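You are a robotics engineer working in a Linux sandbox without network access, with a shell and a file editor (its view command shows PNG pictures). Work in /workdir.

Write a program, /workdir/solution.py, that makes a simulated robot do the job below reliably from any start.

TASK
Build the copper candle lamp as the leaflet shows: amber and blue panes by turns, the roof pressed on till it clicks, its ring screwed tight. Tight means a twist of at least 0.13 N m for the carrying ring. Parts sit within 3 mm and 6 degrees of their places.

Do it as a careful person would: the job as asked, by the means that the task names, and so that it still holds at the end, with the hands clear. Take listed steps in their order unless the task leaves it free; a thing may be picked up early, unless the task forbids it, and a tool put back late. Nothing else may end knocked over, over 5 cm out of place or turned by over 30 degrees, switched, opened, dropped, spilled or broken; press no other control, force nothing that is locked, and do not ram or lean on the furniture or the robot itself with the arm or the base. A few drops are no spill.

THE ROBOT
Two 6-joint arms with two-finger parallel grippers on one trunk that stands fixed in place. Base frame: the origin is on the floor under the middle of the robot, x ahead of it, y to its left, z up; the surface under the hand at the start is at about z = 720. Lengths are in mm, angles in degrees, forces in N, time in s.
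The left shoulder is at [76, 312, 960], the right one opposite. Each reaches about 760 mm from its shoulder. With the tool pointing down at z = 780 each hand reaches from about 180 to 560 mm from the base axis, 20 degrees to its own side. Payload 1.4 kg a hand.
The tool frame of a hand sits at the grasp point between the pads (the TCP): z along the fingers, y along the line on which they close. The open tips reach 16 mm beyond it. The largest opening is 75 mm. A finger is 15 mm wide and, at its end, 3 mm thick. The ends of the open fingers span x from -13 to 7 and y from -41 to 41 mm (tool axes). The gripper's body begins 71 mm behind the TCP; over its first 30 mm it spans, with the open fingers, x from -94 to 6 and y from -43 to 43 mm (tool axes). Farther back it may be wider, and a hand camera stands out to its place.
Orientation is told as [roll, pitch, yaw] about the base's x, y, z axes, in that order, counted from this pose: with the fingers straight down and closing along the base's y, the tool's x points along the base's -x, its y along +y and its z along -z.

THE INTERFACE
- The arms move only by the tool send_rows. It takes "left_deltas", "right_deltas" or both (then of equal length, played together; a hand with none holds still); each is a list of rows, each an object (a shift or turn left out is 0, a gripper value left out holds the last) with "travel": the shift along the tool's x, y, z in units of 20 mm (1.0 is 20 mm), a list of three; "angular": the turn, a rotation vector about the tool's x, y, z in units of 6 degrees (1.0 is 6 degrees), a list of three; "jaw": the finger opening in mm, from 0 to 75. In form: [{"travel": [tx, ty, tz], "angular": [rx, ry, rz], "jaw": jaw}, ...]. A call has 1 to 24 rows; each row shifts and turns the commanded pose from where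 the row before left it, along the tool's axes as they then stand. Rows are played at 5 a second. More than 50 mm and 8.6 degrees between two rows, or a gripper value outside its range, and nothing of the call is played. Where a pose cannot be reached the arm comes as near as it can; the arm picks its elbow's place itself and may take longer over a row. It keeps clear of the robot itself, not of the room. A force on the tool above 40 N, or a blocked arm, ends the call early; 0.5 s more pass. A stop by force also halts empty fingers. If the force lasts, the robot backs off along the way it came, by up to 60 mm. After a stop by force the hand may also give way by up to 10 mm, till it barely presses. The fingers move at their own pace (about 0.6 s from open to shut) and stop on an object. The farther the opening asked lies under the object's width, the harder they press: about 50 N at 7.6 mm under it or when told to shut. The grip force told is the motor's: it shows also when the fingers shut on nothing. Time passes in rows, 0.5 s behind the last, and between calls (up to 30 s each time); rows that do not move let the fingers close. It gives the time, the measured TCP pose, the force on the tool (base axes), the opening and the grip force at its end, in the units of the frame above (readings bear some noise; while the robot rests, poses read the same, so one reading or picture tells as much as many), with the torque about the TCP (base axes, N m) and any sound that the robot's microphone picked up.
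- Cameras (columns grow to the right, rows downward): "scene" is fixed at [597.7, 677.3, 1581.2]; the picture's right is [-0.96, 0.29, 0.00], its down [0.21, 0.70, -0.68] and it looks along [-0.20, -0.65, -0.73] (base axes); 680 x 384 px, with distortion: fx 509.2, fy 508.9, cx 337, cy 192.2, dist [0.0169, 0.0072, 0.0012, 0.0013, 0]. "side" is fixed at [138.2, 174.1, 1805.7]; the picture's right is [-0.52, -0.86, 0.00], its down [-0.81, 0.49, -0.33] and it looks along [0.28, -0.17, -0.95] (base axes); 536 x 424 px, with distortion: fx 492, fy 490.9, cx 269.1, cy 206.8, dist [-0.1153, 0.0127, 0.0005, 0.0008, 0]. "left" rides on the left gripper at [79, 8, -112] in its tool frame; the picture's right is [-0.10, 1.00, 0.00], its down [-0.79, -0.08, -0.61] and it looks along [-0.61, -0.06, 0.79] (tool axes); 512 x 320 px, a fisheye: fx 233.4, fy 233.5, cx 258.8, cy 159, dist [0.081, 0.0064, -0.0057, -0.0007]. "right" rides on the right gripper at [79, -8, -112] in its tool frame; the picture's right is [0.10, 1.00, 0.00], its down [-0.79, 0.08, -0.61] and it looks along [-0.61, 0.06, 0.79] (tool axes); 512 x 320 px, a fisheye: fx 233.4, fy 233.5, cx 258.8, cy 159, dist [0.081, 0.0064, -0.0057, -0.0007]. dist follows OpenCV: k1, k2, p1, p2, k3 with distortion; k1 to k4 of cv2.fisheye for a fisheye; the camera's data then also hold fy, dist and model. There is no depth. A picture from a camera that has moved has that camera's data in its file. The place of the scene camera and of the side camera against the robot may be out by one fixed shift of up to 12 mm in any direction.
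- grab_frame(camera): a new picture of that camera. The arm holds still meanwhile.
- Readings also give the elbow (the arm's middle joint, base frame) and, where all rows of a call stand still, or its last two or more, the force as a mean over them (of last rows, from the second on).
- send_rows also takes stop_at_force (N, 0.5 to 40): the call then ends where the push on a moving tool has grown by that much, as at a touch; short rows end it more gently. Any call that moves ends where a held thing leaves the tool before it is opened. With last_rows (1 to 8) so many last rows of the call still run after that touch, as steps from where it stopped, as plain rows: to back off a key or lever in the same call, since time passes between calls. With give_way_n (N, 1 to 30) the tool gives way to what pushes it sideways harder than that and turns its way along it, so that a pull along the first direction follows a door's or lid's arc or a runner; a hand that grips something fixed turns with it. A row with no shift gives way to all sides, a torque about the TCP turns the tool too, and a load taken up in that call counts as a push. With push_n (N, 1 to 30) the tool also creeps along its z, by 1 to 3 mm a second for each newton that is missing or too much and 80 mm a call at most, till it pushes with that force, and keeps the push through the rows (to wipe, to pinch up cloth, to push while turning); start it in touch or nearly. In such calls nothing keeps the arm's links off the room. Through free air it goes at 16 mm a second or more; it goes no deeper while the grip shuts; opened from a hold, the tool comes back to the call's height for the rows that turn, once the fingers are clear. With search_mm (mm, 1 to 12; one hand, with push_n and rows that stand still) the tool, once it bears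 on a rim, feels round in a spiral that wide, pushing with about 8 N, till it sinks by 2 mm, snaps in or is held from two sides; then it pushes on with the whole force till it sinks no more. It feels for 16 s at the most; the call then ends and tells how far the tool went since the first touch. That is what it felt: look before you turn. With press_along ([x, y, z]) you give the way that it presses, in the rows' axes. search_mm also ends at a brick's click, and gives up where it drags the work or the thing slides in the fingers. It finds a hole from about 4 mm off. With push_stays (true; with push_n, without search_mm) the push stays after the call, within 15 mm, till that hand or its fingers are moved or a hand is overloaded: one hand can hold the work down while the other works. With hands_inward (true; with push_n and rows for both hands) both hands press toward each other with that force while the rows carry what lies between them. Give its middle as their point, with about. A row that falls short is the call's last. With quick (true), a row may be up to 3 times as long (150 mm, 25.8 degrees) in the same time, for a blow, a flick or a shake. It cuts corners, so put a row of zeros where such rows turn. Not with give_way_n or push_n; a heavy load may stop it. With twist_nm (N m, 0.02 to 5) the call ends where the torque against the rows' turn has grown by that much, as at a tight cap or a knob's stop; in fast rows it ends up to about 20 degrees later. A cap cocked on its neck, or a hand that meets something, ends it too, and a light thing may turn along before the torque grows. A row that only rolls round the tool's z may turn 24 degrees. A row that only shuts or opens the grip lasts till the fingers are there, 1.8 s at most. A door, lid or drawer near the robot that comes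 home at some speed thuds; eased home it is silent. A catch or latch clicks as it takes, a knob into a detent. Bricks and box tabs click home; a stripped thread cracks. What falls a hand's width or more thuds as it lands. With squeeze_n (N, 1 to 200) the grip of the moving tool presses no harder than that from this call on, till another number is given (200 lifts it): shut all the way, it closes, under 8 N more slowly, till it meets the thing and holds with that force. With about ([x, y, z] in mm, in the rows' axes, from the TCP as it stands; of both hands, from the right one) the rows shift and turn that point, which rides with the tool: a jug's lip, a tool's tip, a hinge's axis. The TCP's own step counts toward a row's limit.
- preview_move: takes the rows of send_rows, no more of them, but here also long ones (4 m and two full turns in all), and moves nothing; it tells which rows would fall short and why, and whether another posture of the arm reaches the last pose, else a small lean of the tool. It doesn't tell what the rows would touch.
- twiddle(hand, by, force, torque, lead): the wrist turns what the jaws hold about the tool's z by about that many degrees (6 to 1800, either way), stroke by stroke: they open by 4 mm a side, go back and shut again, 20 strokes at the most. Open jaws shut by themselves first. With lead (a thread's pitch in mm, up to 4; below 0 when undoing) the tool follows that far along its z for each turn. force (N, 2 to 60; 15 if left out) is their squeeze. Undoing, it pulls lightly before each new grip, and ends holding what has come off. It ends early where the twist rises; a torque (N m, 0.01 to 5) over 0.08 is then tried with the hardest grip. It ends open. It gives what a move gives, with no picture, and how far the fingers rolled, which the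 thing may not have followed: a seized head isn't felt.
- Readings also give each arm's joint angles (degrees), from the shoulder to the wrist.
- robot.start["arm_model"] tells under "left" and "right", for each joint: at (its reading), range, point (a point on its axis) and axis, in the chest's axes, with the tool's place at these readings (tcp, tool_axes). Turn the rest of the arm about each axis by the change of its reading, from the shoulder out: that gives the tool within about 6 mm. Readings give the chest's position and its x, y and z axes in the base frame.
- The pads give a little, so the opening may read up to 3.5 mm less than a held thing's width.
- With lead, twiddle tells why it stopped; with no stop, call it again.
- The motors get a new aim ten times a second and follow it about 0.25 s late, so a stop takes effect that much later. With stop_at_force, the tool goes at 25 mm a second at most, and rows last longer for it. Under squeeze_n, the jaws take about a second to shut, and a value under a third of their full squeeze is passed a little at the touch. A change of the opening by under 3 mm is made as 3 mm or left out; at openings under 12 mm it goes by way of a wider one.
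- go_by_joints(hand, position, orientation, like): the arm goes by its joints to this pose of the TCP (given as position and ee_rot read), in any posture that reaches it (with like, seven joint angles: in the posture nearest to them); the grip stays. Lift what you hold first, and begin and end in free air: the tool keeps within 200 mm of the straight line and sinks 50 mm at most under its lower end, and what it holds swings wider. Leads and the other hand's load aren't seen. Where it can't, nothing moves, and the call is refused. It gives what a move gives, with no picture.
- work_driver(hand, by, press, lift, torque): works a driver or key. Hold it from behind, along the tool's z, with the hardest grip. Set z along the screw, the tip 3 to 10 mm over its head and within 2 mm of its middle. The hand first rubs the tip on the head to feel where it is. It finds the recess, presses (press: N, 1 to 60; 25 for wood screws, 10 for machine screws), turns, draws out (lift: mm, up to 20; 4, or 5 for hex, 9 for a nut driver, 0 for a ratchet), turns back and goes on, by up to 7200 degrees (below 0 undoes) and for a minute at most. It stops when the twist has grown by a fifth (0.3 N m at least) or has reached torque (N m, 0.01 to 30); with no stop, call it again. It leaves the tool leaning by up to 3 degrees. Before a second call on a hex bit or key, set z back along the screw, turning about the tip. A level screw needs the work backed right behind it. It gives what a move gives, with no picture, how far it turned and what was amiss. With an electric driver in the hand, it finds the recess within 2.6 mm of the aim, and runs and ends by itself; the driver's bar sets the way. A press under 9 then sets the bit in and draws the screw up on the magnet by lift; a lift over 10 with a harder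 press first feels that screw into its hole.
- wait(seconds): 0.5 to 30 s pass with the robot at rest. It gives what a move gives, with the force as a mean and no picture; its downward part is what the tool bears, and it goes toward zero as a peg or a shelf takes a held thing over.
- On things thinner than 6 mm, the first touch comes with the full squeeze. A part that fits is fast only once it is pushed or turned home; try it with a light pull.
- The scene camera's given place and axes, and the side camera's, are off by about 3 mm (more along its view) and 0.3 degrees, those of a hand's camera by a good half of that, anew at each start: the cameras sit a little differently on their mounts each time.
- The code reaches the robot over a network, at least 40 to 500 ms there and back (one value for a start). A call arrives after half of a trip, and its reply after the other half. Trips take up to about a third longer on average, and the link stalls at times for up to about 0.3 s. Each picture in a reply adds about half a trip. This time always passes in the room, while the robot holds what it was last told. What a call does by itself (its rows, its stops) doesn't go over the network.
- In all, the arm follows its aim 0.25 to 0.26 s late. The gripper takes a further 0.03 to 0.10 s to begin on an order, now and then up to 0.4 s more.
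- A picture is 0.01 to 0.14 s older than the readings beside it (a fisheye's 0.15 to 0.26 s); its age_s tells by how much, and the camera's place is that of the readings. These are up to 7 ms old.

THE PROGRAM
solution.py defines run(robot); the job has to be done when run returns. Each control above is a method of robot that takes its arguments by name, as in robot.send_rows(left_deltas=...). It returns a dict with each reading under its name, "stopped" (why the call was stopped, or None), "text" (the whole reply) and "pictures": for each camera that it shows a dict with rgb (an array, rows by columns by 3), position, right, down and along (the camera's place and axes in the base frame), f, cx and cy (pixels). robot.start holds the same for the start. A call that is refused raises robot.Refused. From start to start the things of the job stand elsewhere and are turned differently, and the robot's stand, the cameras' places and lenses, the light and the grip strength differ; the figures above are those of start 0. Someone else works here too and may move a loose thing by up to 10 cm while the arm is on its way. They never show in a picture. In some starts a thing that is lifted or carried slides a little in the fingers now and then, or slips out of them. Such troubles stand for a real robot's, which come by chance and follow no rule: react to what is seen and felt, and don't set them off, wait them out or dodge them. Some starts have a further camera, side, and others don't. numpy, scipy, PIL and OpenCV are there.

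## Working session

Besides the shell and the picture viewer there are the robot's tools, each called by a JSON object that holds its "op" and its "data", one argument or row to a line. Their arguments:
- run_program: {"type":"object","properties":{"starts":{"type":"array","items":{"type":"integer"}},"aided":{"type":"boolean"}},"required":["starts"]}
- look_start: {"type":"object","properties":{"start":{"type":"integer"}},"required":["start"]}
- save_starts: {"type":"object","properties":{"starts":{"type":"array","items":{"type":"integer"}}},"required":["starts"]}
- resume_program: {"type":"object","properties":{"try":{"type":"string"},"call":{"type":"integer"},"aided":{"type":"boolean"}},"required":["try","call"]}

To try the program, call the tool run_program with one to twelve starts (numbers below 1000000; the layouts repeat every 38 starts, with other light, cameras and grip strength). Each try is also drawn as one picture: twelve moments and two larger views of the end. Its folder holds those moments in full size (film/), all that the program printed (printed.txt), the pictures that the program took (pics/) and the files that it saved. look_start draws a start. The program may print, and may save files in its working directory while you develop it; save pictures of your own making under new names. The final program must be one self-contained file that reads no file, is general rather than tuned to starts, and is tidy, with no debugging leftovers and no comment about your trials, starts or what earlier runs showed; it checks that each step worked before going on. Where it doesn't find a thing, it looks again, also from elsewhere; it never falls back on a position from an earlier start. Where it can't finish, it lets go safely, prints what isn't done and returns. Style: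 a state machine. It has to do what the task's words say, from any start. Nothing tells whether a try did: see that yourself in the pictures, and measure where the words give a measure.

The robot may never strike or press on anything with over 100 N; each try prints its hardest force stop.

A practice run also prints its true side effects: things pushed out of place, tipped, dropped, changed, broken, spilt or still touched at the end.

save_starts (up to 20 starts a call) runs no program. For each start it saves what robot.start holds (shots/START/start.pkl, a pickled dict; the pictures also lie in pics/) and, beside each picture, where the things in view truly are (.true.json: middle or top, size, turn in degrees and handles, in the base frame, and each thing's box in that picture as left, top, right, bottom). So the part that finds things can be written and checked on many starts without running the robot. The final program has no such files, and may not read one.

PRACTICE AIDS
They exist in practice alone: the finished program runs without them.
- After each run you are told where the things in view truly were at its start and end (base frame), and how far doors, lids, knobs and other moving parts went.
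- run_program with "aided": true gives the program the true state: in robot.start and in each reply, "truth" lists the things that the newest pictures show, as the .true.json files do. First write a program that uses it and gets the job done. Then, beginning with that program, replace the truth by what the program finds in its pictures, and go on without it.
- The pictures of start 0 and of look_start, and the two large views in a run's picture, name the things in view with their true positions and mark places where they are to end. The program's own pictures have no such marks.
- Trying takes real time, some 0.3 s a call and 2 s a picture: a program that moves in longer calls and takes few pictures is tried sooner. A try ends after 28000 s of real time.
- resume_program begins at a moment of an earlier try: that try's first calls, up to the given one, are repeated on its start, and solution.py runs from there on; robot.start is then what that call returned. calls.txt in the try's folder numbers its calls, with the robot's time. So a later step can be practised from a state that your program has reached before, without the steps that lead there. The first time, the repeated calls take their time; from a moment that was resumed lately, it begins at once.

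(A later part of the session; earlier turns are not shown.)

```bash
cd /workdir && cat src/e_scout.py src/f_plan.py
```

```text
# ---------------------------------------------------------------- finding the things

SURVEY_POSES = ((250, 200, -15, 0), (330, 140, 15, 15), (340, 170, -40, 15), (280, 30, -70, 5), (370, 40, -10, 20))
TABLE_CORNERS = np.array([(190.0, -490.0), (730.0, 420.0)])
JUST_GRIPPED = (0.5, 0.5, 0.5, 1.5, 2, 1.5)
FROM_OTHER_HAND = (1.5, 1.5, 1.5, 4, 4, 4)
UNMOVED = (0.05,) * 6
SLIPPED = (0.7, 6, 0.7, 5, 1, 5)
IN_RACK = (1, 1.5, 3, 4, 4, 1.2)
ON_STUD = (0.3, 0.3, 6, 1, 1, 2)
SURE = 0.3


class Scout:
    """Finds the things on the table and keeps the room's record of them up to date."""

    def __init__(self, job):
        self.job, self.calibration, self.things = job, job.calibration, job.room.things

    def others(self, name):
        return [thing for other, thing in self.things.items() if other != name]

    def survey_views(self):
        views = []
        for arm in self.job.arms.values():
            arm.other.park()
            sign = np.sign(SHOULDER[arm.side][1])
            for x, y, yaw, lean in SURVEY_POSES:
                arm.travel(tool_pose((x, y * sign, 1000), yaw * sign, lean))
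                views.append(arm.look())
        return views

    def close_view(self, target, earlier, arms, distance=220):
        """A view of a point, as unlike the earlier ones as can be; None if no arm gets one."""
        def novelty(choice):
            arm, tool = choice
            return min([gap(tool, view.tool)[1] for view in earlier if view.side == arm.side],
                       default=90 - gap(tool, arm.pose)[1] / 2) - gap(tool, arm.pose)[0] / 50

        for far in (distance, distance + 60, distance + 130):
            choices = [(arm, tool) for arm in arms for tool in arm.viewpoints(target, far)]
            if choices:
                arm, tool = max(choices, key=novelty)
                arm.other.park()
                arm.travel(tool)
                return arm.look()
        return None

    @staticmethod
    def whole_frame(view, near, span):
        """The frame's pose from one view alone, if nearly all of it shows."""
        guesses = propose(colour_field([view], copper), FRAME, FRAME.rests, near[:2] - span, near[:2] + span, 6, 3)
        sightings = [Sighting(view, FRAME, guess, FREE, (10, 7, 5, 3, 2, 2)) for _, guess in guesses]
        sightings = [each for each in sightings if each.match > 0.6 and each.shown > 0.55 and tilt(each.pose) < 12]
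        return max(sightings, key=lambda each: each.match * each.shown, default=None)

    def learn_from(self, view):
        sighting = self.whole_frame(view, self.calibration.frame()[:3, 3], 130)
        if sighting and gap(sighting.pose, self.calibration.frame())[0] > 25 and view.side in self.calibration.known:
            self.calibration.loosen_frame(50, sighting.pose)
        return bool(sighting) and self.calibration.learn(view, sighting)

    def calibrate(self, views):
        """Calibrates both arms on the frame; returns the further views taken for that."""
        first = [self.whole_frame(view, np.array([450.0, 0.0]), 250) for view in views]
        best = max(filter(None, first), key=lambda each: each.match * each.shown, default=None)
        if not best:
            raise Trouble("the frame is nowhere to be seen")
        self.calibration.loosen_frame(50, best.pose)
        for view in sorted(views, key=lambda view: view is not best.view):
            self.learn_from(view)
        close = []
        for arm in reversed(self.job.arms.values()):
            arm.other.park()
            for _ in range(5):
                view = self.close_view(apply(self.calibration.frame(), FRAME.centre), close, [arm], 270)
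                if view:
                    close.append(view)
                    self.learn_from(view)
        if len(self.calibration.known) < 2:
            raise Trouble("an arm could not be calibrated")
        self.things["frame"] = Thing(FRAME, self.calibration.frame())
        return close

    def candidates(self, views, name, shape, corners):
        """Scores and sightings of a thing's likely poses, the best first."""
        others = [thing for thing in self.others(name) if thing.parent is not self.things.get(name, False)]
        distances = solids_gauge([(thing.pose, thing.shape.solids) for thing in others])
        clear = -100 if name == "rack" else min(np.ptp(shape.hull, axis=0)[:2]) / 2 - 4
        views = [view.without([] if name == "rack" else others) for view in views]
        found, field = [], colour_field(views, shape.colour)
        for rest in shape.rests:
            for score, guess in propose(field, shape, [rest], *corners, 4, 4, lambda spots: distances(spots + 5 * UP) > clear):
                nearest = sorted(views, key=lambda view: gap(view.camera, guess)[0])
                sightings = (Sighting(view, shape, guess, ON_TABLE) for view in nearest)
                sightings = list(itertools.islice((each for each in sightings if each.shown > 0.5), 4))
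                if sightings:
                    best = max(sightings, key=lambda each: each.match * each.shown)
                    found.append((score * np.mean([each.match for each in sightings]), best))
        return sorted(found, key=lambda each: -each[0])

    def find(self, name, views, corners):
        """Finds a thing in the views, adding close ones while in doubt; returns its pose or None."""
        shape = self.things[name].shape if name in self.things else SHAPES[name]
        if name == "rack":
            shape = filled_rack_shape([slot for pane, slot in RACK_SLOTS.items()
                                       if "blue" in pane and (pane not in self.things or self.in_rack(pane))])
        close = []
        for _ in range(4):
            found = self.candidates(views + close, name, shape, corners)
            score, best = found[0] if found else (0, None)
            if score > SURE and (len(found) < 2 or found[1][0] < 0.8 * score or gap(found[1][1].pose, best.pose)[0] < 8):
                return best.pose
            target = apply(best.pose, shape.centre) if best else np.r_[corners.mean(0), TABLE]
            close += filter(None, [self.close_view(target, close, self.job.arms.values())])
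        return best.pose if best and best.match > 0.6 else None

    def in_rack(self, name):
        return self.things[name].parent is self.things["rack"]

    def table_front(self, views):
        """Where the grey table top begins."""
        xs = np.arange(150.0, 480.0, 3.0)
        floor = lattice(xs, np.arange(-220, 300, 8), (TABLE,)).reshape(len(xs), -1, 3)
        greys = seen = 0
        for view in views:
            view = view.without(self.things.values())
            pixels = view.pixels(apply(inverse(view.camera), floor))
            shown = sample(view.unhidden, pixels, cv2.BORDER_CONSTANT)
            greys = greys + (shown * (hue_saturation_value(sample(view.image, pixels))[1] < 0.2)).sum(1)
            seen = seen + shown.sum(1)
        rise = np.convolve(greys / (seen + 1), np.r_[np.ones(5), -np.ones(5)], "valid")
        nearest = min(thing.centre[0] for thing in self.things.values())
        return min(xs[5 + rise.argmax()], nearest) if rise.max() > 1.2 else nearest

    def survey(self):
        views = self.survey_views()
        views += self.calibrate(views)
        for name in ("roof", "rack", "holder", "ring", "candle"):
            where = self.find(name, views, TABLE_CORNERS)
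            if where is None:
                raise Trouble(f"the {name} is nowhere to be seen")
            self.things[name] = Thing(SHAPES[name], where)
            if name == "rack":
                self.things.update({pane: Thing(SHAPES[pane], slot, self.things[name]) for pane, slot in RACK_SLOTS.items()})
        self.job.room.front = self.table_front(views)
        self.job.room.widen_to_things()

    def search(self, name):
        """Looks for a thing round its last place, then on the whole table."""
        if name in RACK_SLOTS and self.in_rack(name):
            name = "rack"
        thing, views = self.things[name], []
        for _ in range(3):
            views += filter(None, [self.close_view(thing.centre, views, self.job.arms.values(), 280)])
        where = self.find(name, views, thing.centre[:2] + [[-130], [130]])
        if where is None:
            where = self.find(name, self.survey_views(), TABLE_CORNERS)
        if where is None:
            raise Trouble(f"the {name} is nowhere to be seen")
        if name == "frame":
            where = where @ turn(z=60 * round((bearing(thing.pose[:3, 0]) - bearing(where[:3, 0])) / 60))
        thing.place, thing.parent = where, None

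    def hiding(self, view, name):
        """The things that may stand between the camera and a thing, or share its colour."""
        thing, eye = self.things[name], view.camera[:3, 3]
        depth = np.linalg.norm(thing.centre - eye)
        found = [other for other in self.others(name) if other is not thing.parent
                 and (np.linalg.norm(other.centre - eye) < depth or other.shape.colour is thing.shape.colour)]
        return found + [arm.held for arm in self.job.arms.values() if arm.held]

    def sight(self, view, name, turned=0):
        """Brings the record of a thing up to date from a view; it may have been turned clockwise."""
        thing, view = self.things[name], view.without(self.hiding(view, name))
        guess, spread = (thing.pose, IN_RACK) if thing.parent else (settled(thing.shape, thing.pose), ON_TABLE)
        sighting = max((Sighting(view, thing.shape, guess @ turn(z=-yaw), spread, (9, 6, 4, 3, 2, 2))
                        for yaw in np.arange(0, turned + 1, 11)), key=lambda each: each.match)
        if sighting.match < 0.45 or sighting.support < 14:
            raise Lost(name)
        thing.pose = sighting.pose
        return sighting

    def check_seated(self, arm, name):
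        """Looks for a pane's top edge where it stands once the pane is home, if need be from other sides."""
        pane, views = self.things[name], [arm.look()]
        heights = np.arange(-4.5, 7.6, 0.5)
        points = lattice((0,), np.linspace(-18, 18, 19), PANE_HEIGHT + heights)
        while views[-1] and len(views) < 4:
            view = views[-1]
            pixels = view.pixels(apply(inverse(view.camera) @ pane.pose, points)).reshape(19, -1, 2)
            tint = pane.shape.colour(np.log(sample(view.image, pixels) + 0.05) / 3) * 1.8
            if np.median(tint[:, :-6] - tint[:, 6:], axis=0).max() > 0.15:
                return
            views.append(self.close_view(pane.centre, views, [arm], 190))
            if views[-1]:
                self.sight(views[-1], "frame")
        raise Lost(name)

    def ring_on_stud(self, view, guess, turned=0):
        """Sights the lamp; returns the ring's place on it, or None if it isn't there."""
        lamp = self.sight(view, "frame", turned).pose
        guess = inverse(lamp) @ guess
        for yaws in ((0,), range(0, 180, 15)):
            guesses = [lamp @ shift(z=guess[2, 3]) @ turn(z=bearing(guess[:3, 0]) + yaw) for yaw in yaws]
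            best = max((Sighting(view, RING, each, ON_STUD, (5, 4, 3, 2, 2)) for each in guesses), key=lambda each: each.support)
            if best.match > 0.5:
                place = inverse(lamp) @ best.pose
                return shift(z=place[2, 3]) @ turn(z=bearing(place[:3, 0]))
        return None

    def sight_held(self, view, arm, spread=UNMOVED):
        """Brings the record of how a part sits in the hand up to date from a view."""
        held = arm.held
        view = view.without([thing for thing in self.things.values() if thing.shape.colour is held.shape.colour is copper])
        kept = Sighting(view, held.shape, held.pose, spread, (4, 3, 2, 2), arm.pose)
        slid = Sighting(view, held.shape, held.pose, SLIPPED, (12, 8, 5, 3, 2, 2), arm.pose)
        sighting = slid if slid.match > kept.match + 0.25 else kept
        if sighting is slid or spread is not UNMOVED:
            held.pose = sighting.pose
        return sighting


# ---------------------------------------------------------------- planning

PAD = np.array([-3.0, 0.0, 7.0])
STANDOFF = shift(z=-55)
ALL_ROUND = range(0, 360, 15)
SLOTS = [turn(z=30 + 60 * k) @ shift(SLOT_APOTHEM, 0, PANE_SEAT) for k in range(6)]
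MEETINGS = np.random.default_rng(0).uniform((300, -200, 830, 0, 0, -120), (480, 200, 1000, 110, 75, 120), (1500, 6))
FIRST_STROKE = 90
HANDY = 0.2


class Handling:
    """How a part is held and where it goes.

    grips are tool poses in the part's frame, seats its poses in the lamp's frame.
    lift takes it clear of where it stood; hover is the height over its seat at which it clears the posts,
    entry the height at which it begins to go in, and drop the height at which it is let go.
    """

    def __init__(self, grips, width, squeeze, seats=(), lift=30, hover=30, entry=0.0, drop=0.0):
        self.grips, self.width, self.squeeze, self.seats = grips, width, squeeze, seats
        self.lift, self.hover, self.entry, self.drop = lift, hover, entry, drop
        self.gape = min(width + 20, 66)


def grips_at(point, yaws, leans):
    """Tool poses, in a part's own frame, that bring the pads to either side of a point."""
    return [tool_pose(point, yaw, lean) @ shift(*-PAD) for yaw in yaws for lean in leans]


def grips_across(height, beside, asides, leans):
    """Grips from the side on a part's axis, for when it lies on the table."""
    return [shift(z=height) @ turn(z=aside) @ turn(x=-90) @ grip
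            for aside in asides for grip in grips_at((0, 0, beside), (90, -90), leans)]


def seats_at(height, step):
    return [shift(z=height) @ turn(z=yaw) for yaw in range(0, 360, step)]


POST_GRIPS = [turn(z=60 * k) @ grip for k in range(6) for grip in grips_at((POST_RADIUS, 0, 106), (0, 180), (0, 12, 24, 36))]
HANDLING = {
    FRAME: Handling(POST_GRIPS, 18, 60, lift=5),
    HOLDER: Handling(grips_at((0, 0, 41), ALL_ROUND, (18, 24, 30, 36)), 30, 35, seats_at(HOLDER_SEAT, 5),
                     hover=122, entry=FLOOR_HEIGHT - HOLDER_SEAT),
    CANDLE: Handling(grips_at((0, 0, 44), ALL_ROUND, (10, 18, 26, 34)), 22, 15, seats_at(CANDLE_SEAT, 5),
                     hover=94, entry=HOLDER_SEAT + HOLDER_HEIGHT - CANDLE_SEAT),
    ROOF: Handling(grips_at((0, 0, 74), range(0, 360, 10), (0, 15, 25, 35, 45)), 28, 60, seats_at(ROOF_SEAT, 60),
                   entry=POST_TOP - ROOF_SEAT),
    ROOFED_FRAME: Handling(grips_at((0, 0, ROOF_SEAT + 75), range(0, 360, 10), (10, 17, 24)), 28, 60, lift=40),
    RING: Handling(grips_at((0, 0, EYE_CENTRE + 4), (0, 180), (10, 20, 30, 40)), 2 * EYE_WIRE, 40, seats_at(RING_SEAT, 10),
                   lift=42, entry=ROOF_SEAT + STUD_TOP - RING_SEAT),
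    **{shape: Handling(grips_at((0, 0, PANE_HEIGHT - 8), (0, 180), (0, 8, 16, 24, 32)), PANE_WIDTH, 18,
                       lift=100, hover=114, entry=POST_TOP - PANE_SEAT, drop=26) for shape in PANE.values()},
}
LYING = {RING: Handling(grips_across(1.5, 3, (-16, 0, 16), range(-36, 37, 12)), 22, 40)}
RING_BY_RIM = Handling(grips_at((0, 0, EYE_CENTRE), (90, 270), (10, 20, 30, 40)), 2 * (EYE_RADIUS + EYE_WIRE) - 1, 40, lift=46)

Plan = collections.namedtuple("Plan", "rating name arm grip seats meeting spot", defaults=(0,) + (None,) * 6)


def best_of(plans):
    return max([Plan(), *plans], key=lambda plan: plan.rating)


def handling_of(thing):
    return (LYING if thing.lying else HANDLING)[thing.shape]


def comfort(arm, tools, free_space):
    """How well an arm passes through some poses, from 0 to 1; below zero if it can't."""
    joints = [arm.joints_for(tool) for tool in tools]
    margin = min(joint_margin(each) for each in joints) - 1
    if margin < 0:
        return margin
    room = min(free_space(each) for each in joints) - 1
    if room < 0:
        return room
    untried = 1 - 0.8 * max(map(arm.shuns, tools))
    return untried * np.sqrt(min(margin, 25) / 25 * min(room, 12) / 12) * np.cos(np.radians(joints[0][5]) / 3)


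class Planner:
    """Chooses arms, grips and places."""

    def __init__(self, job):
        self.arms, self.room, self.things = list(job.arms.values()), job.room, job.room.things

    def rate_pick(self, arm, name):
        """A function that rates a grip on a thing where it stands."""
        thing = self.things[name]
        handling = handling_of(thing)
        free_space = arm.gauge(handling.gape, ignore=(name,), alone=True)

        def rate(grip):
            tool = thing.pose @ grip
            return max(comfort(arm, [tool, tool @ STANDOFF, shift(z=handling.lift) @ tool], free_space), 0)
        return rate

    def rate_place(self, arm, name):
        """A function that rates a grip and a seat for putting a part in."""
        frame, shape = self.things["frame"].pose, SHAPES[name]
        handling = HANDLING[shape]
        free_space, known = arm.gauge(handling.width + 8, ignore=(name,), alone=True), {}

        def rate(grip, seat):
            hand = seat @ grip
            key = tuple(np.round(hand, 2).ravel())
            if key not in known:
                moves = [shift(z=z) for z in np.linspace(handling.drop, handling.hover, 4)]
                if shape is RING:
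                    moves += [turn(z=-share * FIRST_STROKE) for share in (0.5, 1)]
                between_posts = shape in (HOLDER, CANDLE) and abs(wrap(bearing(hand[:3, 1]), 60)) > 8
                known[key] = 0 if between_posts else max(comfort(arm, [frame @ move @ hand for move in moves], free_space), 0)
            return known[key]
        return rate

    def picks(self, name):
        """All the ways of picking a thing up."""
        grips = handling_of(self.things[name]).grips
        plans = [Plan(rating, name, arm, grip) for arm in self.arms
                 for grip, rating in zip(grips, map(self.rate_pick(arm, name), grips))]
        return [plan for plan in plans if plan.rating > 0]

    def fitting(self, name, seats):
        """The best way of taking a part to one of its seats."""
        rates = {arm: self.rate_place(arm, name) for arm in self.arms}

        def placing(arm, grip):
            return max(rates[arm](grip, seat) for seat in seats)

        if not self.things[name].lying:
            return best_of(plan._replace(rating=plan.rating * placing(plan.arm, plan.grip), seats=seats) for plan in self.picks(name))
        takes = {arm: [Plan(placing(arm, grip), name, arm, grip) for grip in HANDLING[SHAPES[name]].grips] for arm in self.arms}
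        plans = [plan._replace(rating=plan.rating * best_of(takes[plan.arm.other]).rating) for plan in self.picks(name)]
        for plan in sorted(plans, key=lambda plan: -plan.rating):
            meeting = self.meeting(plan, takes[plan.arm.other])
            if meeting:
                return plan._replace(seats=seats, meeting=meeting)
        return Plan()

    def meeting(self, pick, takes):
        """The giver's pose and the taker's grip for passing a part from hand to hand; None if there are none."""
        giver, taker = pick.arm, pick.arm.other
        gapes = LYING[SHAPES[pick.name]].gape, HANDLING[SHAPES[pick.name]].gape
        hand = hand_spheres(pick.grip, gapes[0])
        takes = [take for take in takes if take.rating > 0 and spheres_apart(hand, hand_spheres(take.grip, gapes[1])) > 4]
        inward, choices = -np.sign(SHOULDER[giver.side][1]), []
        for *at, yaw, lean, roll in MEETINGS if takes else ():
            tool = tool_pose(at, inward * yaw, lean) @ turn(z=roll)
            margin = min(giver.margin(tool, tool @ STANDOFF), 25)
            for take in takes if margin > 8 else ():
                other = tool @ inverse(pick.grip) @ take.grip
                score = take.rating * min(margin, taker.margin(other, other @ STANDOFF) - 3) * (1300 - at[2])
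                choices.append((score, tool, other, take.grip))
        distances = self.room.gauge()
        for score, tool, other, grip in sorted(choices, key=lambda choice: -choice[0]):
            both = giver.spheres(giver.joints_for(tool), gapes[0]), taker.spheres(taker.joints_for(other), gapes[1])
            if score > 0 and spheres_apart(*both) > 3 and all((distances(centres) - radii).min() > 35 for centres, radii in both):
                return tool, grip
        return None

    def pane(self, left):
        """The plan for the first of the panes that are left, rated by the hardest of them."""
        filled = {round((bearing(self.things[name].place[:3, 3]) - 30) / 60) % 6: name for name in RACK_SLOTS if name not in left}
        empty = [k for k in range(6) if k not in filled]
        plans = {(name, k): self.fitting(name, [SLOTS[k], SLOTS[k] @ turn(z=180)]) for name in left for k in empty}
        schemes = [[plans[pair] for pair in zip(left, order)] for order in itertools.permutations(empty)
                   if len({(k + ("blue" in name)) % 2 for k, name in [*zip(order, left), *filled.items()]}) == 1]
        best = max(schemes, key=lambda scheme: sorted(plan.rating for plan in scheme))
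        return best[0]._replace(rating=min(plan.rating for plan in best))

    def part(self, left):
        """The plan for the first of the parts that are left."""
        if left[0] not in RACK_SLOTS:
            return self.fitting(left[0], HANDLING[SHAPES[left[0]]].seats)
        plan = self.pane([name for name in left if name in RACK_SLOTS])
        if self.can_slide(left) and plan.rating > 0:
            return plan._replace(rating=min(plan.rating, self.outlook("roof"), self.outlook("ring")))
        return plan

    @staticmethod
    def can_slide(left):
        """The frame is slid by a post, which the fingers can't get round once panes are in."""
        return set(RACK_SLOTS) <= set(left)

    def outlook(self, name):
        """How well the handier arm could put a part in, wherever that part now stands."""
        handling = HANDLING[SHAPES[name]]
        return max(rate(grip, seat) for rate in (self.rate_place(arm, name) for arm in self.arms)
                   for grip in handling.grips for seat in handling.seats)

    def pressing(self):
        """The plan for pressing on the roof's knob: the wrist gives the least where the hand leans the least."""
        plan = best_of(pick._replace(rating=pick.rating * pick.grip[2, 2] ** 16) for pick in self.picks("frame"))
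        if plan.arm is None:
            raise Trouble("no hand can press the roof on")
        return plan._replace(seats=HANDLING[ROOF].seats)

    def stroke(self):
        """The arm, handling, grip and angle for the next turn of the ring."""
        ring, strokes = self.things["ring"].pose, []
        for arm, handling in itertools.product(self.arms, (HANDLING[RING], RING_BY_RIM)):
            free_space = arm.gauge(handling.gape, ignore=("ring",), alone=True)
            for grip in handling.grips:
                rating, way = 1, gap(arm.pose, ring @ grip)[0]
                for angle in range(0, 181, 15):
                    tool = ring @ turn(z=-angle) @ grip
                    rating = min(rating, comfort(arm, [tool, shift(z=handling.lift) @ tool], free_space))
                    if rating > 0 and angle:
                        strokes.append((angle * rating / (200 + way), arm, handling, grip, angle))
        if not strokes:
            raise Trouble("no hand can turn the ring")
        return max(strokes, key=lambda stroke: stroke[0])[1:]

    # -- handier places

    def free_spots(self, shape, ignore=()):
        """Points of the table near the robot that have room for a shape, in mixed order."""
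        spots = lattice(np.arange(max(self.room.front + 50, 280), 520, 30), np.arange(self.room.right + 130, 300, 30), (TABLE,))
        room = self.room.gauge(ignore=("table", *ignore))(spots + 10 * UP)
        return np.random.default_rng(0).permutation(spots[room > 45 + np.ptp(shape.hull[:, 0]) / 2])

    def moving(self, left):
        """A way of setting the next part down where it is handier."""
        thing, picks = self.things[left[0]], self.picks(left[0])
        here, middle, best = thing.pose, thing.centre, Plan()
        for spot, yaw in zip(self.free_spots(thing.shape, left[:1])[:25], itertools.cycle((0, 40, -40, 80, -80))):
            thing.pose = shift(*spot[:2]) @ turn(z=yaw) @ shift(*-middle[:2]) @ here
            rates = {arm: self.rate_pick(arm, left[0]) for arm in self.arms}
            plan = best_of(pick._replace(rating=pick.rating * rates[pick.arm](pick.grip), spot=thing.pose) for pick in picks)
            if plan.rating > best.rating:
                best = best_of([best, plan._replace(rating=plan.rating * self.part(left).rating)])
        thing.pose = here
        return best

    def frame_spots(self):
        """Free places that the frame can be slid to, the handiest first."""
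        frame = self.things["frame"]
        here = frame.pose[:3, 3] * [1, 1, 0] + TABLE * UP
        others = {name: thing for name, thing in self.things.items() if frame not in (thing, thing.parent)}
        distances = solids_gauge([(thing.pose, thing.shape.solids) for thing in others.values()])
        spots = lattice(np.arange(max(self.room.front + 72, 290), 560, 8), np.arange(-200, 280, 8), (TABLE,))
        room = distances(np.linspace(here, spots, 15).reshape(-1, 3) + 10 * UP).reshape(15, -1)
        free = (room[-1] > 92) & (room.min(0) > min(86, room[0, 0] - 1))
        far = {side: np.linalg.norm((spots - shoulder)[:, :2], axis=1) for side, shoulder in SHOULDER.items()}
        cost = np.maximum(far["left"] - 400, 0) + np.maximum(far["right"] - 510, 0) + 0.1 * np.linalg.norm(spots - here, axis=1)
        for name in others.keys() & {"holder", "candle", "ring"}:
            cost += np.maximum(150 - np.linalg.norm(spots - others[name].centre, axis=1), 0)
        yaw = bearing(frame.pose[:3, 0])
        return [shift(*spot) @ turn(z=yaw + wrap(bearing(spot - SHOULDER["left"]) + 30 - yaw, 60))
                for spot in spots[free][np.argsort(cost[free])][:40:4]]

    def sliding(self, left):
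        """A way of sliding the frame to a handier place, rated by the plan for the next part from there."""
        frame, picks = self.things["frame"], self.picks("frame") if self.can_slide(left) else []
        inside = [name for name, thing in self.things.items() if frame in (thing, thing.parent)]
        free_space = {arm: arm.gauge(HANDLING[FRAME].gape, ignore=inside, alone=True) for arm in self.arms}
        here, best = frame.pose, Plan()
        for spot in self.frame_spots():
            way = [between(here, spot, share) for share in (0.3, 0.6, 1)] + [shift(z=30) @ spot]
            plan = best_of(pick._replace(rating=pick.rating * comfort(pick.arm, [each @ pick.grip for each in way], free_space[pick.arm]))
                           for pick in picks)
            if plan.rating > 0:
                frame.pose = spot
                best = best_of([best, plan._replace(rating=self.part(left).rating, spot=spot)])
                frame.pose = here
                if best.rating > HANDY:
                    break
        return best
```

```bash
cd /workdir && cat src/g_work.py src/h_job.py
```

```text
# ---------------------------------------------------------------- handling the parts

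TIGHT = 0.25
CLICK = "snap"


def untwisted(shape, where, like):
    """For a round part, the same pose turned about its own axis to be nearest to another."""
    if shape not in (HOLDER, CANDLE):
        return where
    return where @ turn(z=bearing((inverse(where) @ like)[:3, 0]))


class Worker:
    """Carries the plans out, by sight and feel."""

    def __init__(self, job):
        self.scout, self.planner, self.things, self.sounds = job.scout, job.planner, job.room.things, job.sounds

    @property
    def frame(self):
        return self.things["frame"]

    # -- picking up and letting go

    def check_place(self, arm, name):
        """Sights a thing that the hand is making for; tells how far that moved its record."""
        thing, before = self.things[name], self.things[name].pose
        self.scout.sight(arm.look(), name)
        thing.pose = untwisted(thing.shape, thing.pose, before)
        return gap(before, thing.pose)[0]

    def close_in(self, arm, name, grip, tolerance):
        """Moves the hand, by sight, to a pose given in a thing's frame."""
        thing = self.things[name]
        arm.nudge(thing.pose @ grip @ inverse(arm.pose))
        for _ in range(3):
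            if self.check_place(arm, name) > 12:
                raise Lost(name)
            if np.linalg.norm((inverse(arm.pose) @ thing.pose @ grip)[:3, 3] * [0.7, 1, 0.6]) < tolerance:
                return
            arm.nudge(thing.pose @ grip @ inverse(arm.pose))

    def grasp(self, arm, name, grip):
        thing = self.things[name]
        handling = handling_of(thing)
        arm.other.park()
        arm.jaws(handling.gape)
        arm.travel(thing.pose @ grip @ STANDOFF)
        self.check_place(arm, name)
        self.close_in(arm, name, grip @ shift(z=-22), 3)
        self.close_in(arm, name, grip, 1.8)
        if not arm.close_on(handling):
            raise Lost(name)

    def pick(self, arm, name, grip):
        self.grasp(arm, name, grip)
        thing = self.things.pop(name)
        arm.hold(name, thing.pose)
        arm.glide(shift(z=handling_of(thing).lift) @ arm.aim, rest=1)
        self.scout.sight_held(arm.look(), arm, JUST_GRIPPED)

    def hand_over(self, giver, meeting, grip):
        taker, handling = giver.other, HANDLING[giver.held.shape]
        taker.jaws(handling.gape)
        giver.travel(meeting)
        taker.travel(giver.held.pose @ grip @ STANDOFF)
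        for back in (22, 0, 0):
            self.scout.sight_held(taker.look(), giver, FROM_OTHER_HAND)
            taker.nudge(giver.held.pose @ grip @ shift(z=-back) @ inverse(taker.pose))
        if not taker.close_on(handling):
            raise Trouble(f"the {taker.side} hand did not get hold of the {giver.held_name}")
        taker.hold(giver.held_name, giver.held.pose)
        giver.release(14)
        giver.glide(giver.aim @ STANDOFF, rest=1)
        self.scout.sight_held(giver.look(), taker, FROM_OTHER_HAND)

    def let_go(self, arm, place, parent=None):
        """Opens the fingers, draws the hand back and records the part at a place."""
        self.things[arm.held_name] = Thing(arm.held.shape, place, parent)
        arm.release()
        arm.glide(shift(z=30) @ arm.aim, rest=1)

    def set_down(self, arm, where):
        arm.travel(shift(z=30) @ where @ inverse(arm.held.place))
        arm.nudge(shift(z=-2) @ where @ inverse(arm.held.pose))
        self.let_go(arm, where)

    def put_aside(self, arm):
        """Sets the held part down on a free spot of the table, the way it is nearest to resting."""
        resting, grip = settled(arm.held.shape, arm.held.pose), inverse(arm.held.place)
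        free_space = arm.gauge(arm.reading("opening") + 10)
        for spot, yaw in itertools.product(self.planner.free_spots(arm.held.shape), (0, 45, -45)):
            where = shift(*spot[:2]) @ turn(z=yaw) @ shift(*-resting[:2, 3]) @ resting
            if comfort(arm, [where @ grip, shift(z=30) @ where @ grip], free_space) > 0.1:
                return self.set_down(arm, where)
        raise Trouble(f"there is no place for the {arm.held_name}")

    def slide_frame(self, arm, grip, spot):
        self.grasp(arm, "frame", grip)
        handling, hand = HANDLING[FRAME], inverse(self.frame.pose) @ arm.aim
        way = [shift(z=handling.lift) @ between(self.frame.pose, spot, share) for share in np.linspace(0, 1, 5)] + [spot]
        stopped = arm.glide(*[where @ hand for where in way], speed=50, spin=15, rest=1)
        self.frame.pose = arm.aim @ inverse(hand)
        arm.release(20)
        arm.glide(shift(z=30) @ arm.aim, rest=1)
        if stopped:
            raise Lost("frame")
        self.scout.sight(arm.look(), "frame")

    def back_off(self, arm):
        """Lifts a hand, and what it holds, clear of the work."""
        arm.resume()
        height = 40
        if not arm.held:
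            arm.release(12)
        elif np.linalg.norm((arm.held.centre - self.frame.centre)[:2]) < 100:
            lowest = apply(arm.held.pose, arm.held.shape.hull)[:, 2].min()
            height = max(TABLE + self.frame.shape.height + 25 - lowest, 10)
        heights = [z for z in np.linspace(0, height, 9)[1:] if arm.margin(shift(z=z) @ arm.pose) > 0]
        if heights and not arm.parked:
            arm.glide(shift(z=heights[-1]) @ arm.aim, rest=1)

    # -- putting in

    def watch(self, arm, part=True, frame=True):
        """Sights the held part and the frame in one picture; the roof hides the frame from its own hand."""
        observed = arm.held.shape is ROOF
        view = (arm.other if observed else arm).look()
        if part:
            self.scout.sight_held(view, arm, FROM_OTHER_HAND if observed else UNMOVED)
        if frame:
            self.scout.sight(view, "frame")

    def offset(self, arm, place):
        return (inverse(self.frame.pose) @ arm.held.pose)[:3, 3] - place[:3, 3]

    def align(self, arm, place, tolerance, **watched):
        """Brings the held part to a place in the lamp, by sight."""
        for _ in range(6):
            goal = untwisted(arm.held.shape, self.frame.pose @ place, arm.held.pose)
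            arm.nudge(goal @ inverse(arm.held.pose))
            self.watch(arm, **watched)
            if np.linalg.norm(self.offset(arm, place)[:2]) < tolerance:
                return

    @staticmethod
    def post_observer(arm, target, leans):
        """Sets the other hand where its camera sees a point from the side."""
        observer, across = arm.other, arm.pose[:3, 1]
        for distance in (220, 260, 310, 370):
            spots = observer.viewpoints(target, distance, leans=leans)
            if spots:
                return observer.travel(max(spots, key=lambda tool: abs(tool[:3, 2] @ across) + tool[2, 2] + observer.margin(tool) / 100))
        raise Trouble(f"the {observer.side} hand finds no place to watch from")

    def carry(self, arm, seats):
        """Takes the held part to above the best of its seats; returns that seat."""
        handling, grip = HANDLING[arm.held.shape], inverse(arm.held.place)
        rate = self.planner.rate_place(arm, arm.held_name)
        seat = max(seats, key=lambda seat: rate(grip, seat))
        if rate(grip, seat) <= 0:
            raise Awkward(f"the {arm.held_name} can't be put in as it is held")
        arm.other.park()
        arm.travel(shift(z=handling.hover) @ self.frame.pose @ seat @ grip)
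        return seat

    def fit_inside(self, arm, seat):
        """Lowers the holder or the candle between the posts and feels it into its seat."""
        handling = HANDLING[arm.held.shape]
        self.watch(arm)
        self.align(arm, shift(z=handling.hover) @ seat, 3)
        self.align(arm, shift(z=handling.entry + 22) @ seat, 2.5, part=False)
        for _ in range(3):
            self.align(arm, shift(z=handling.entry + 4) @ seat, 1.2, part=False)
            arm.press(5, search_mm=4)
            self.watch(arm, part=False)
            if self.offset(arm, seat)[2] < 3:
                return self.let_go(arm, seat, self.frame)
        raise Trouble(f"the {arm.held_name} does not go into its seat")

    def fit_pane(self, arm, seat):
        """Finds the grooves with the pane's lower corners, lowers it as far as the fingers allow and lets it slide home."""
        name, handling = arm.held_name, HANDLING[arm.held.shape]
        self.watch(arm)
        for _ in range(8):
            self.align(arm, shift(z=handling.entry + 3) @ seat, 1.0)
            across, start = arm.held.pose[:3, 1], arm.aim
            height = self.offset(arm, seat)[2] - handling.entry
            wiggle = [(0, 0), (0, 3), (-1, 4), (1, 5), (-1.5, 6), (1.5, 7), (0, 8)]
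            arm.glide(*[shift(*(aside * across - (height + down) * UP)) @ start for aside, down in wiggle], speed=15, rest=2)
            self.watch(arm)
            off = inverse(seat)[:3, :3] @ self.offset(arm, seat)
            if abs(off[0]) < 3 and off[2] < handling.entry - 3:
                break
            arm.glide(shift(z=3) @ start, speed=30)
        else:
            raise Trouble(f"the {name} does not find its grooves")
        for height in (60, handling.drop):
            arm.nudge(self.frame.pose @ shift(z=height) @ seat @ inverse(arm.held.pose))
            if self.offset(arm, seat)[2] > height + 10:
                raise Trouble(f"the {name} does not run down its grooves")
        self.let_go(arm, seat, self.frame)
        self.scout.check_seated(arm, name)

    def fit_roof(self, arm, seat):
        """Lowers the roof until its skirt goes over the posts."""
        handling = HANDLING[ROOF]
        self.post_observer(arm, apply(self.frame.pose, seat[:3, 3]), (35, 45, 55))
        self.watch(arm)
        for _ in range(4):
            self.align(arm, shift(z=handling.entry + 14) @ seat, 2)
            self.align(arm, shift(z=handling.entry + 4) @ seat, 1.2, frame=False)
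            arm.press(5, search_mm=4)
            self.watch(arm, frame=False)
            if self.offset(arm, seat)[2] < 5:
                break
        else:
            raise Trouble("the roof does not go over the posts")
        self.let_go(arm, seat, self.frame)
        self.frame.shape = ROOFED_FRAME
        del self.things["roof"]

    def press_roof(self, arm, grip):
        """Presses on the knob, harder and harder, until the roof clicks; else takes the roof off again."""
        self.grasp(arm, "frame", grip)
        start = arm.aim
        for _ in range(20):
            force = np.array(arm.reading("force"))
            if CLICK in self.sounds or force[2] > 34:
                break
            arm.glide(shift(*0.5 * force[:2], -2.5) @ arm.aim, rest=2)
        arm.glide(start, speed=30, rest=1)
        if CLICK not in self.sounds:
            self.frame.shape = FRAME
            arm.hold("roof", self.frame.pose @ shift(z=ROOF_SEAT))
            raise Trouble("the roof does not click")
        arm.release(20)
        arm.glide(shift(z=40) @ arm.aim, rest=1)
        self.scout.sight(arm.look(), "frame")

    # -- the ring

    def measure_ring(self, arm):
        """Takes the held ring's place over the stud from the side, and the lamp's from the hand's own camera."""
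        view = arm.other.look()
        self.scout.sight_held(view, arm, FROM_OTHER_HAND)
        self.scout.sight(view, "frame")
        seen = inverse(self.frame.pose) @ arm.held.pose
        self.scout.sight(arm.look(), "frame")
        place = inverse(arm.pose) @ self.frame.pose @ seen
        lean = np.degrees(np.arctan2(place[0, 2], place[2, 2]))
        arm.held.place = shift(place[0, 3], 0, place[2, 3]) @ turn(y=lean) @ turn(z=0 if place[1, 1] > 0 else 180)

    def fit_ring(self, arm, seat):
        """Sets the ring on the stud and gives it its first turn."""
        handling = HANDLING[RING]
        self.post_observer(arm, apply(self.frame.pose, seat[:3, 3]), (15, 25, 35))
        self.measure_ring(arm)
        for feel in ({}, {"search_mm": 3}, {"search_mm": 4}):
            self.align(arm, shift(z=handling.entry + 10) @ seat, 2)
            self.measure_ring(arm)
            self.align(arm, shift(z=handling.entry + 3) @ seat, 1.0)
            arm.press(4, rows=8, **feel)
            place = self.scout.ring_on_stud(arm.look(), arm.held.pose)
            if place is not None and place[2, 3] < THREAD_START + 1.5:
                break
        else:
            raise Trouble("the ring does not go on the stud")
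        arm.other.park()
        self.things["ring"] = Thing(RING, place, self.frame)
        arm.held = arm.held_name = None
        self.turn_ring(arm, handling, FIRST_STROKE)

    def check_ring(self, arm, turned=0):
        place = self.scout.ring_on_stud(arm.look(), self.things["ring"].pose, turned)
        if place is None:
            raise Lost("ring")
        self.things["ring"].place = place

    def grip_ring(self, arm, handling, grip):
        ring = self.things["ring"]
        arm.other.park()
        arm.jaws(handling.gape)
        arm.travel(shift(z=handling.lift) @ ring.pose @ grip)
        for _ in range(2):
            self.check_ring(arm)
            if gap(ring.pose @ grip, arm.pose)[1] > 20:
                raise Trouble("the ring is not turned as it was")
            arm.nudge(ring.pose @ grip @ inverse(arm.pose))
        if not arm.close_on(handling):
            raise Trouble("the fingers did not close on the ring")

    def turn_ring(self, arm, handling, angle):
        """Gives the ring a stroke; it is tight if it resists and takes the whole lamp along."""
        ring, yaw = self.things["ring"], bearing(self.frame.pose[:3, 0])
        gone = arm.twist(ring.pose[:3, 3], angle, 5, twist_nm=0.2)
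        if gone < angle - 10:
            gone += arm.twist(ring.pose[:3, 3], min(25, angle - gone), 2.5)
        torque = arm.reading("ft_torque")[2]
        ring.place = ring.place @ turn(z=-gone)
        arm.jaws(handling.gape)
        arm.glide(shift(z=handling.lift) @ arm.aim, rest=1)
        self.check_ring(arm, min(gone, 44))
        taken_along = 8 < (yaw - bearing(self.frame.pose[:3, 0])) % 60 < 52
        return torque > TIGHT and taken_along and ring.place[2, 3] < THREAD_START - 1


# ---------------------------------------------------------------- the job

ORDER = ("holder", "candle", *RACK_SLOTS, "roof", "ring")
MOST_SETBACKS, MOST_MOVES, MOST_STROKES = 6, 3, 40


class Job:
    """The state machine: each state is a method that returns the next one."""

    def __init__(self, robot):
        self.robot, self.reply, self.sounds = robot, robot.start, set()
        self.calibration, self.room = Calibration(robot.start), Room()
        self.things = self.room.things
        self.arms = {side: Arm(self, side) for side in SHOULDER}
        self.scout, self.planner = Scout(self), Planner(self)
        self.worker = Worker(self)
        self.left, self.plan, self.trouble = list(ORDER), Plan(), None
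        self.surveyed = self.tight = False
        self.setbacks = self.moves = self.strokes = 0

    def run(self):
        state = self.survey
        while state:
            try:
                state = state()
            except (Trouble, self.robot.Refused) as trouble:
                print("Setback:", trouble)
                self.trouble = trouble
                self.setbacks += 1
                state = self.report if state == self.withdraw else self.recover if self.setbacks <= MOST_SETBACKS else self.withdraw

    @property
    def holding(self):
        return next((arm for arm in self.arms.values() if arm.held), None)

    def survey(self):
        self.scout.survey()
        self.surveyed = True
        return self.choose

    def choose(self):
        """Plans the next part, and first makes things handier if that is needed."""
        if not self.left:
            return self.screw
        if self.left[0] == "roof" and self.things["frame"].shape is ROOFED_FRAME:
            return self.press_roof
        self.plan = self.planner.part(self.left)
        if self.plan.rating < HANDY and self.moves < MOST_MOVES:
            for way, state in ((self.planner.sliding, self.slide_frame), (self.planner.moving, self.move_part)):
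                plan = way(self.left)
                if plan.rating > 1.5 * self.plan.rating + 0.02:
                    self.plan, self.moves = plan, self.moves + 1
                    return state
        if self.plan.arm is None:
            raise Trouble(f"no hand can put the {self.left[0]} in")
        return self.pick

    def slide_frame(self):
        self.worker.slide_frame(self.plan.arm, self.plan.grip, self.plan.spot)
        return self.choose

    def move_part(self):
        self.worker.pick(self.plan.arm, self.plan.name, self.plan.grip)
        self.worker.set_down(self.plan.arm, self.plan.spot)
        return self.choose

    def pick(self):
        self.worker.pick(self.plan.arm, self.plan.name, self.plan.grip)
        return self.hand_over if self.plan.meeting else self.put_in

    def hand_over(self):
        self.worker.hand_over(self.plan.arm, *self.plan.meeting)
        return self.put_in

    def put_in(self):
        arm, worker = self.holding, self.worker
        fit = {HOLDER: worker.fit_inside, CANDLE: worker.fit_inside, ROOF: worker.fit_roof, RING: worker.fit_ring}
        self.sounds.clear()
        fit.get(arm.held.shape, worker.fit_pane)(arm, worker.carry(arm, self.plan.seats))
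        return self.press_roof if self.left[0] == "roof" else self.next_part

    def press_roof(self):
        self.plan = self.planner.pressing()
        self.worker.press_roof(self.plan.arm, self.plan.grip)
        return self.next_part

    def next_part(self):
        self.left.pop(0)
        self.setbacks = self.moves = 0
        return self.choose

    def screw(self):
        self.strokes += 1
        if self.strokes > MOST_STROKES:
            return self.withdraw
        arm, handling, grip, angle = self.planner.stroke()
        self.worker.grip_ring(arm, handling, grip)
        self.tight = self.worker.turn_ring(arm, handling, angle)
        return self.withdraw if self.tight else self.screw

    def recover(self):
        """Gets the hands clear, finds again what has gone astray, and takes the work up where it stands."""
        self.reply = self.robot.wait(seconds=1)
        for arm in self.arms.values():
            arm.check_hold()
        for arm in self.arms.values():
            self.worker.back_off(arm)
        if not self.surveyed:
            return self.survey
        if isinstance(self.trouble, Lost):
            self.room.missing.add(self.trouble.name)
        for name in sorted(self.room.missing):
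            self.scout.search(name)
            self.room.missing.remove(name)
        if "ring" in self.things:
            mounted = self.things["ring"].parent is self.things["frame"]
            self.left = [] if mounted else self.left or ["ring"]
        arm = self.holding
        if arm and (isinstance(self.trouble, Awkward) or self.plan.seats is None):
            self.worker.put_aside(arm)
        elif arm:
            return self.hand_over if self.plan.meeting and arm is self.plan.arm else self.put_in
        return self.choose

    def withdraw(self):
        """Lets go safely and takes the hands clear."""
        for arm in self.arms.values():
            self.worker.back_off(arm)
            if arm.held:
                self.worker.put_aside(arm)
            arm.park()
        return self.report

    def report(self):
        undone = [f"the {name} is not put in" for name in self.left] + ([] if self.tight else ["the ring is not screwed tight"])
        print("Not done: " + "; ".join(undone) if undone else "The lamp is built.")


def run(robot):
    Job(robot).run()
```

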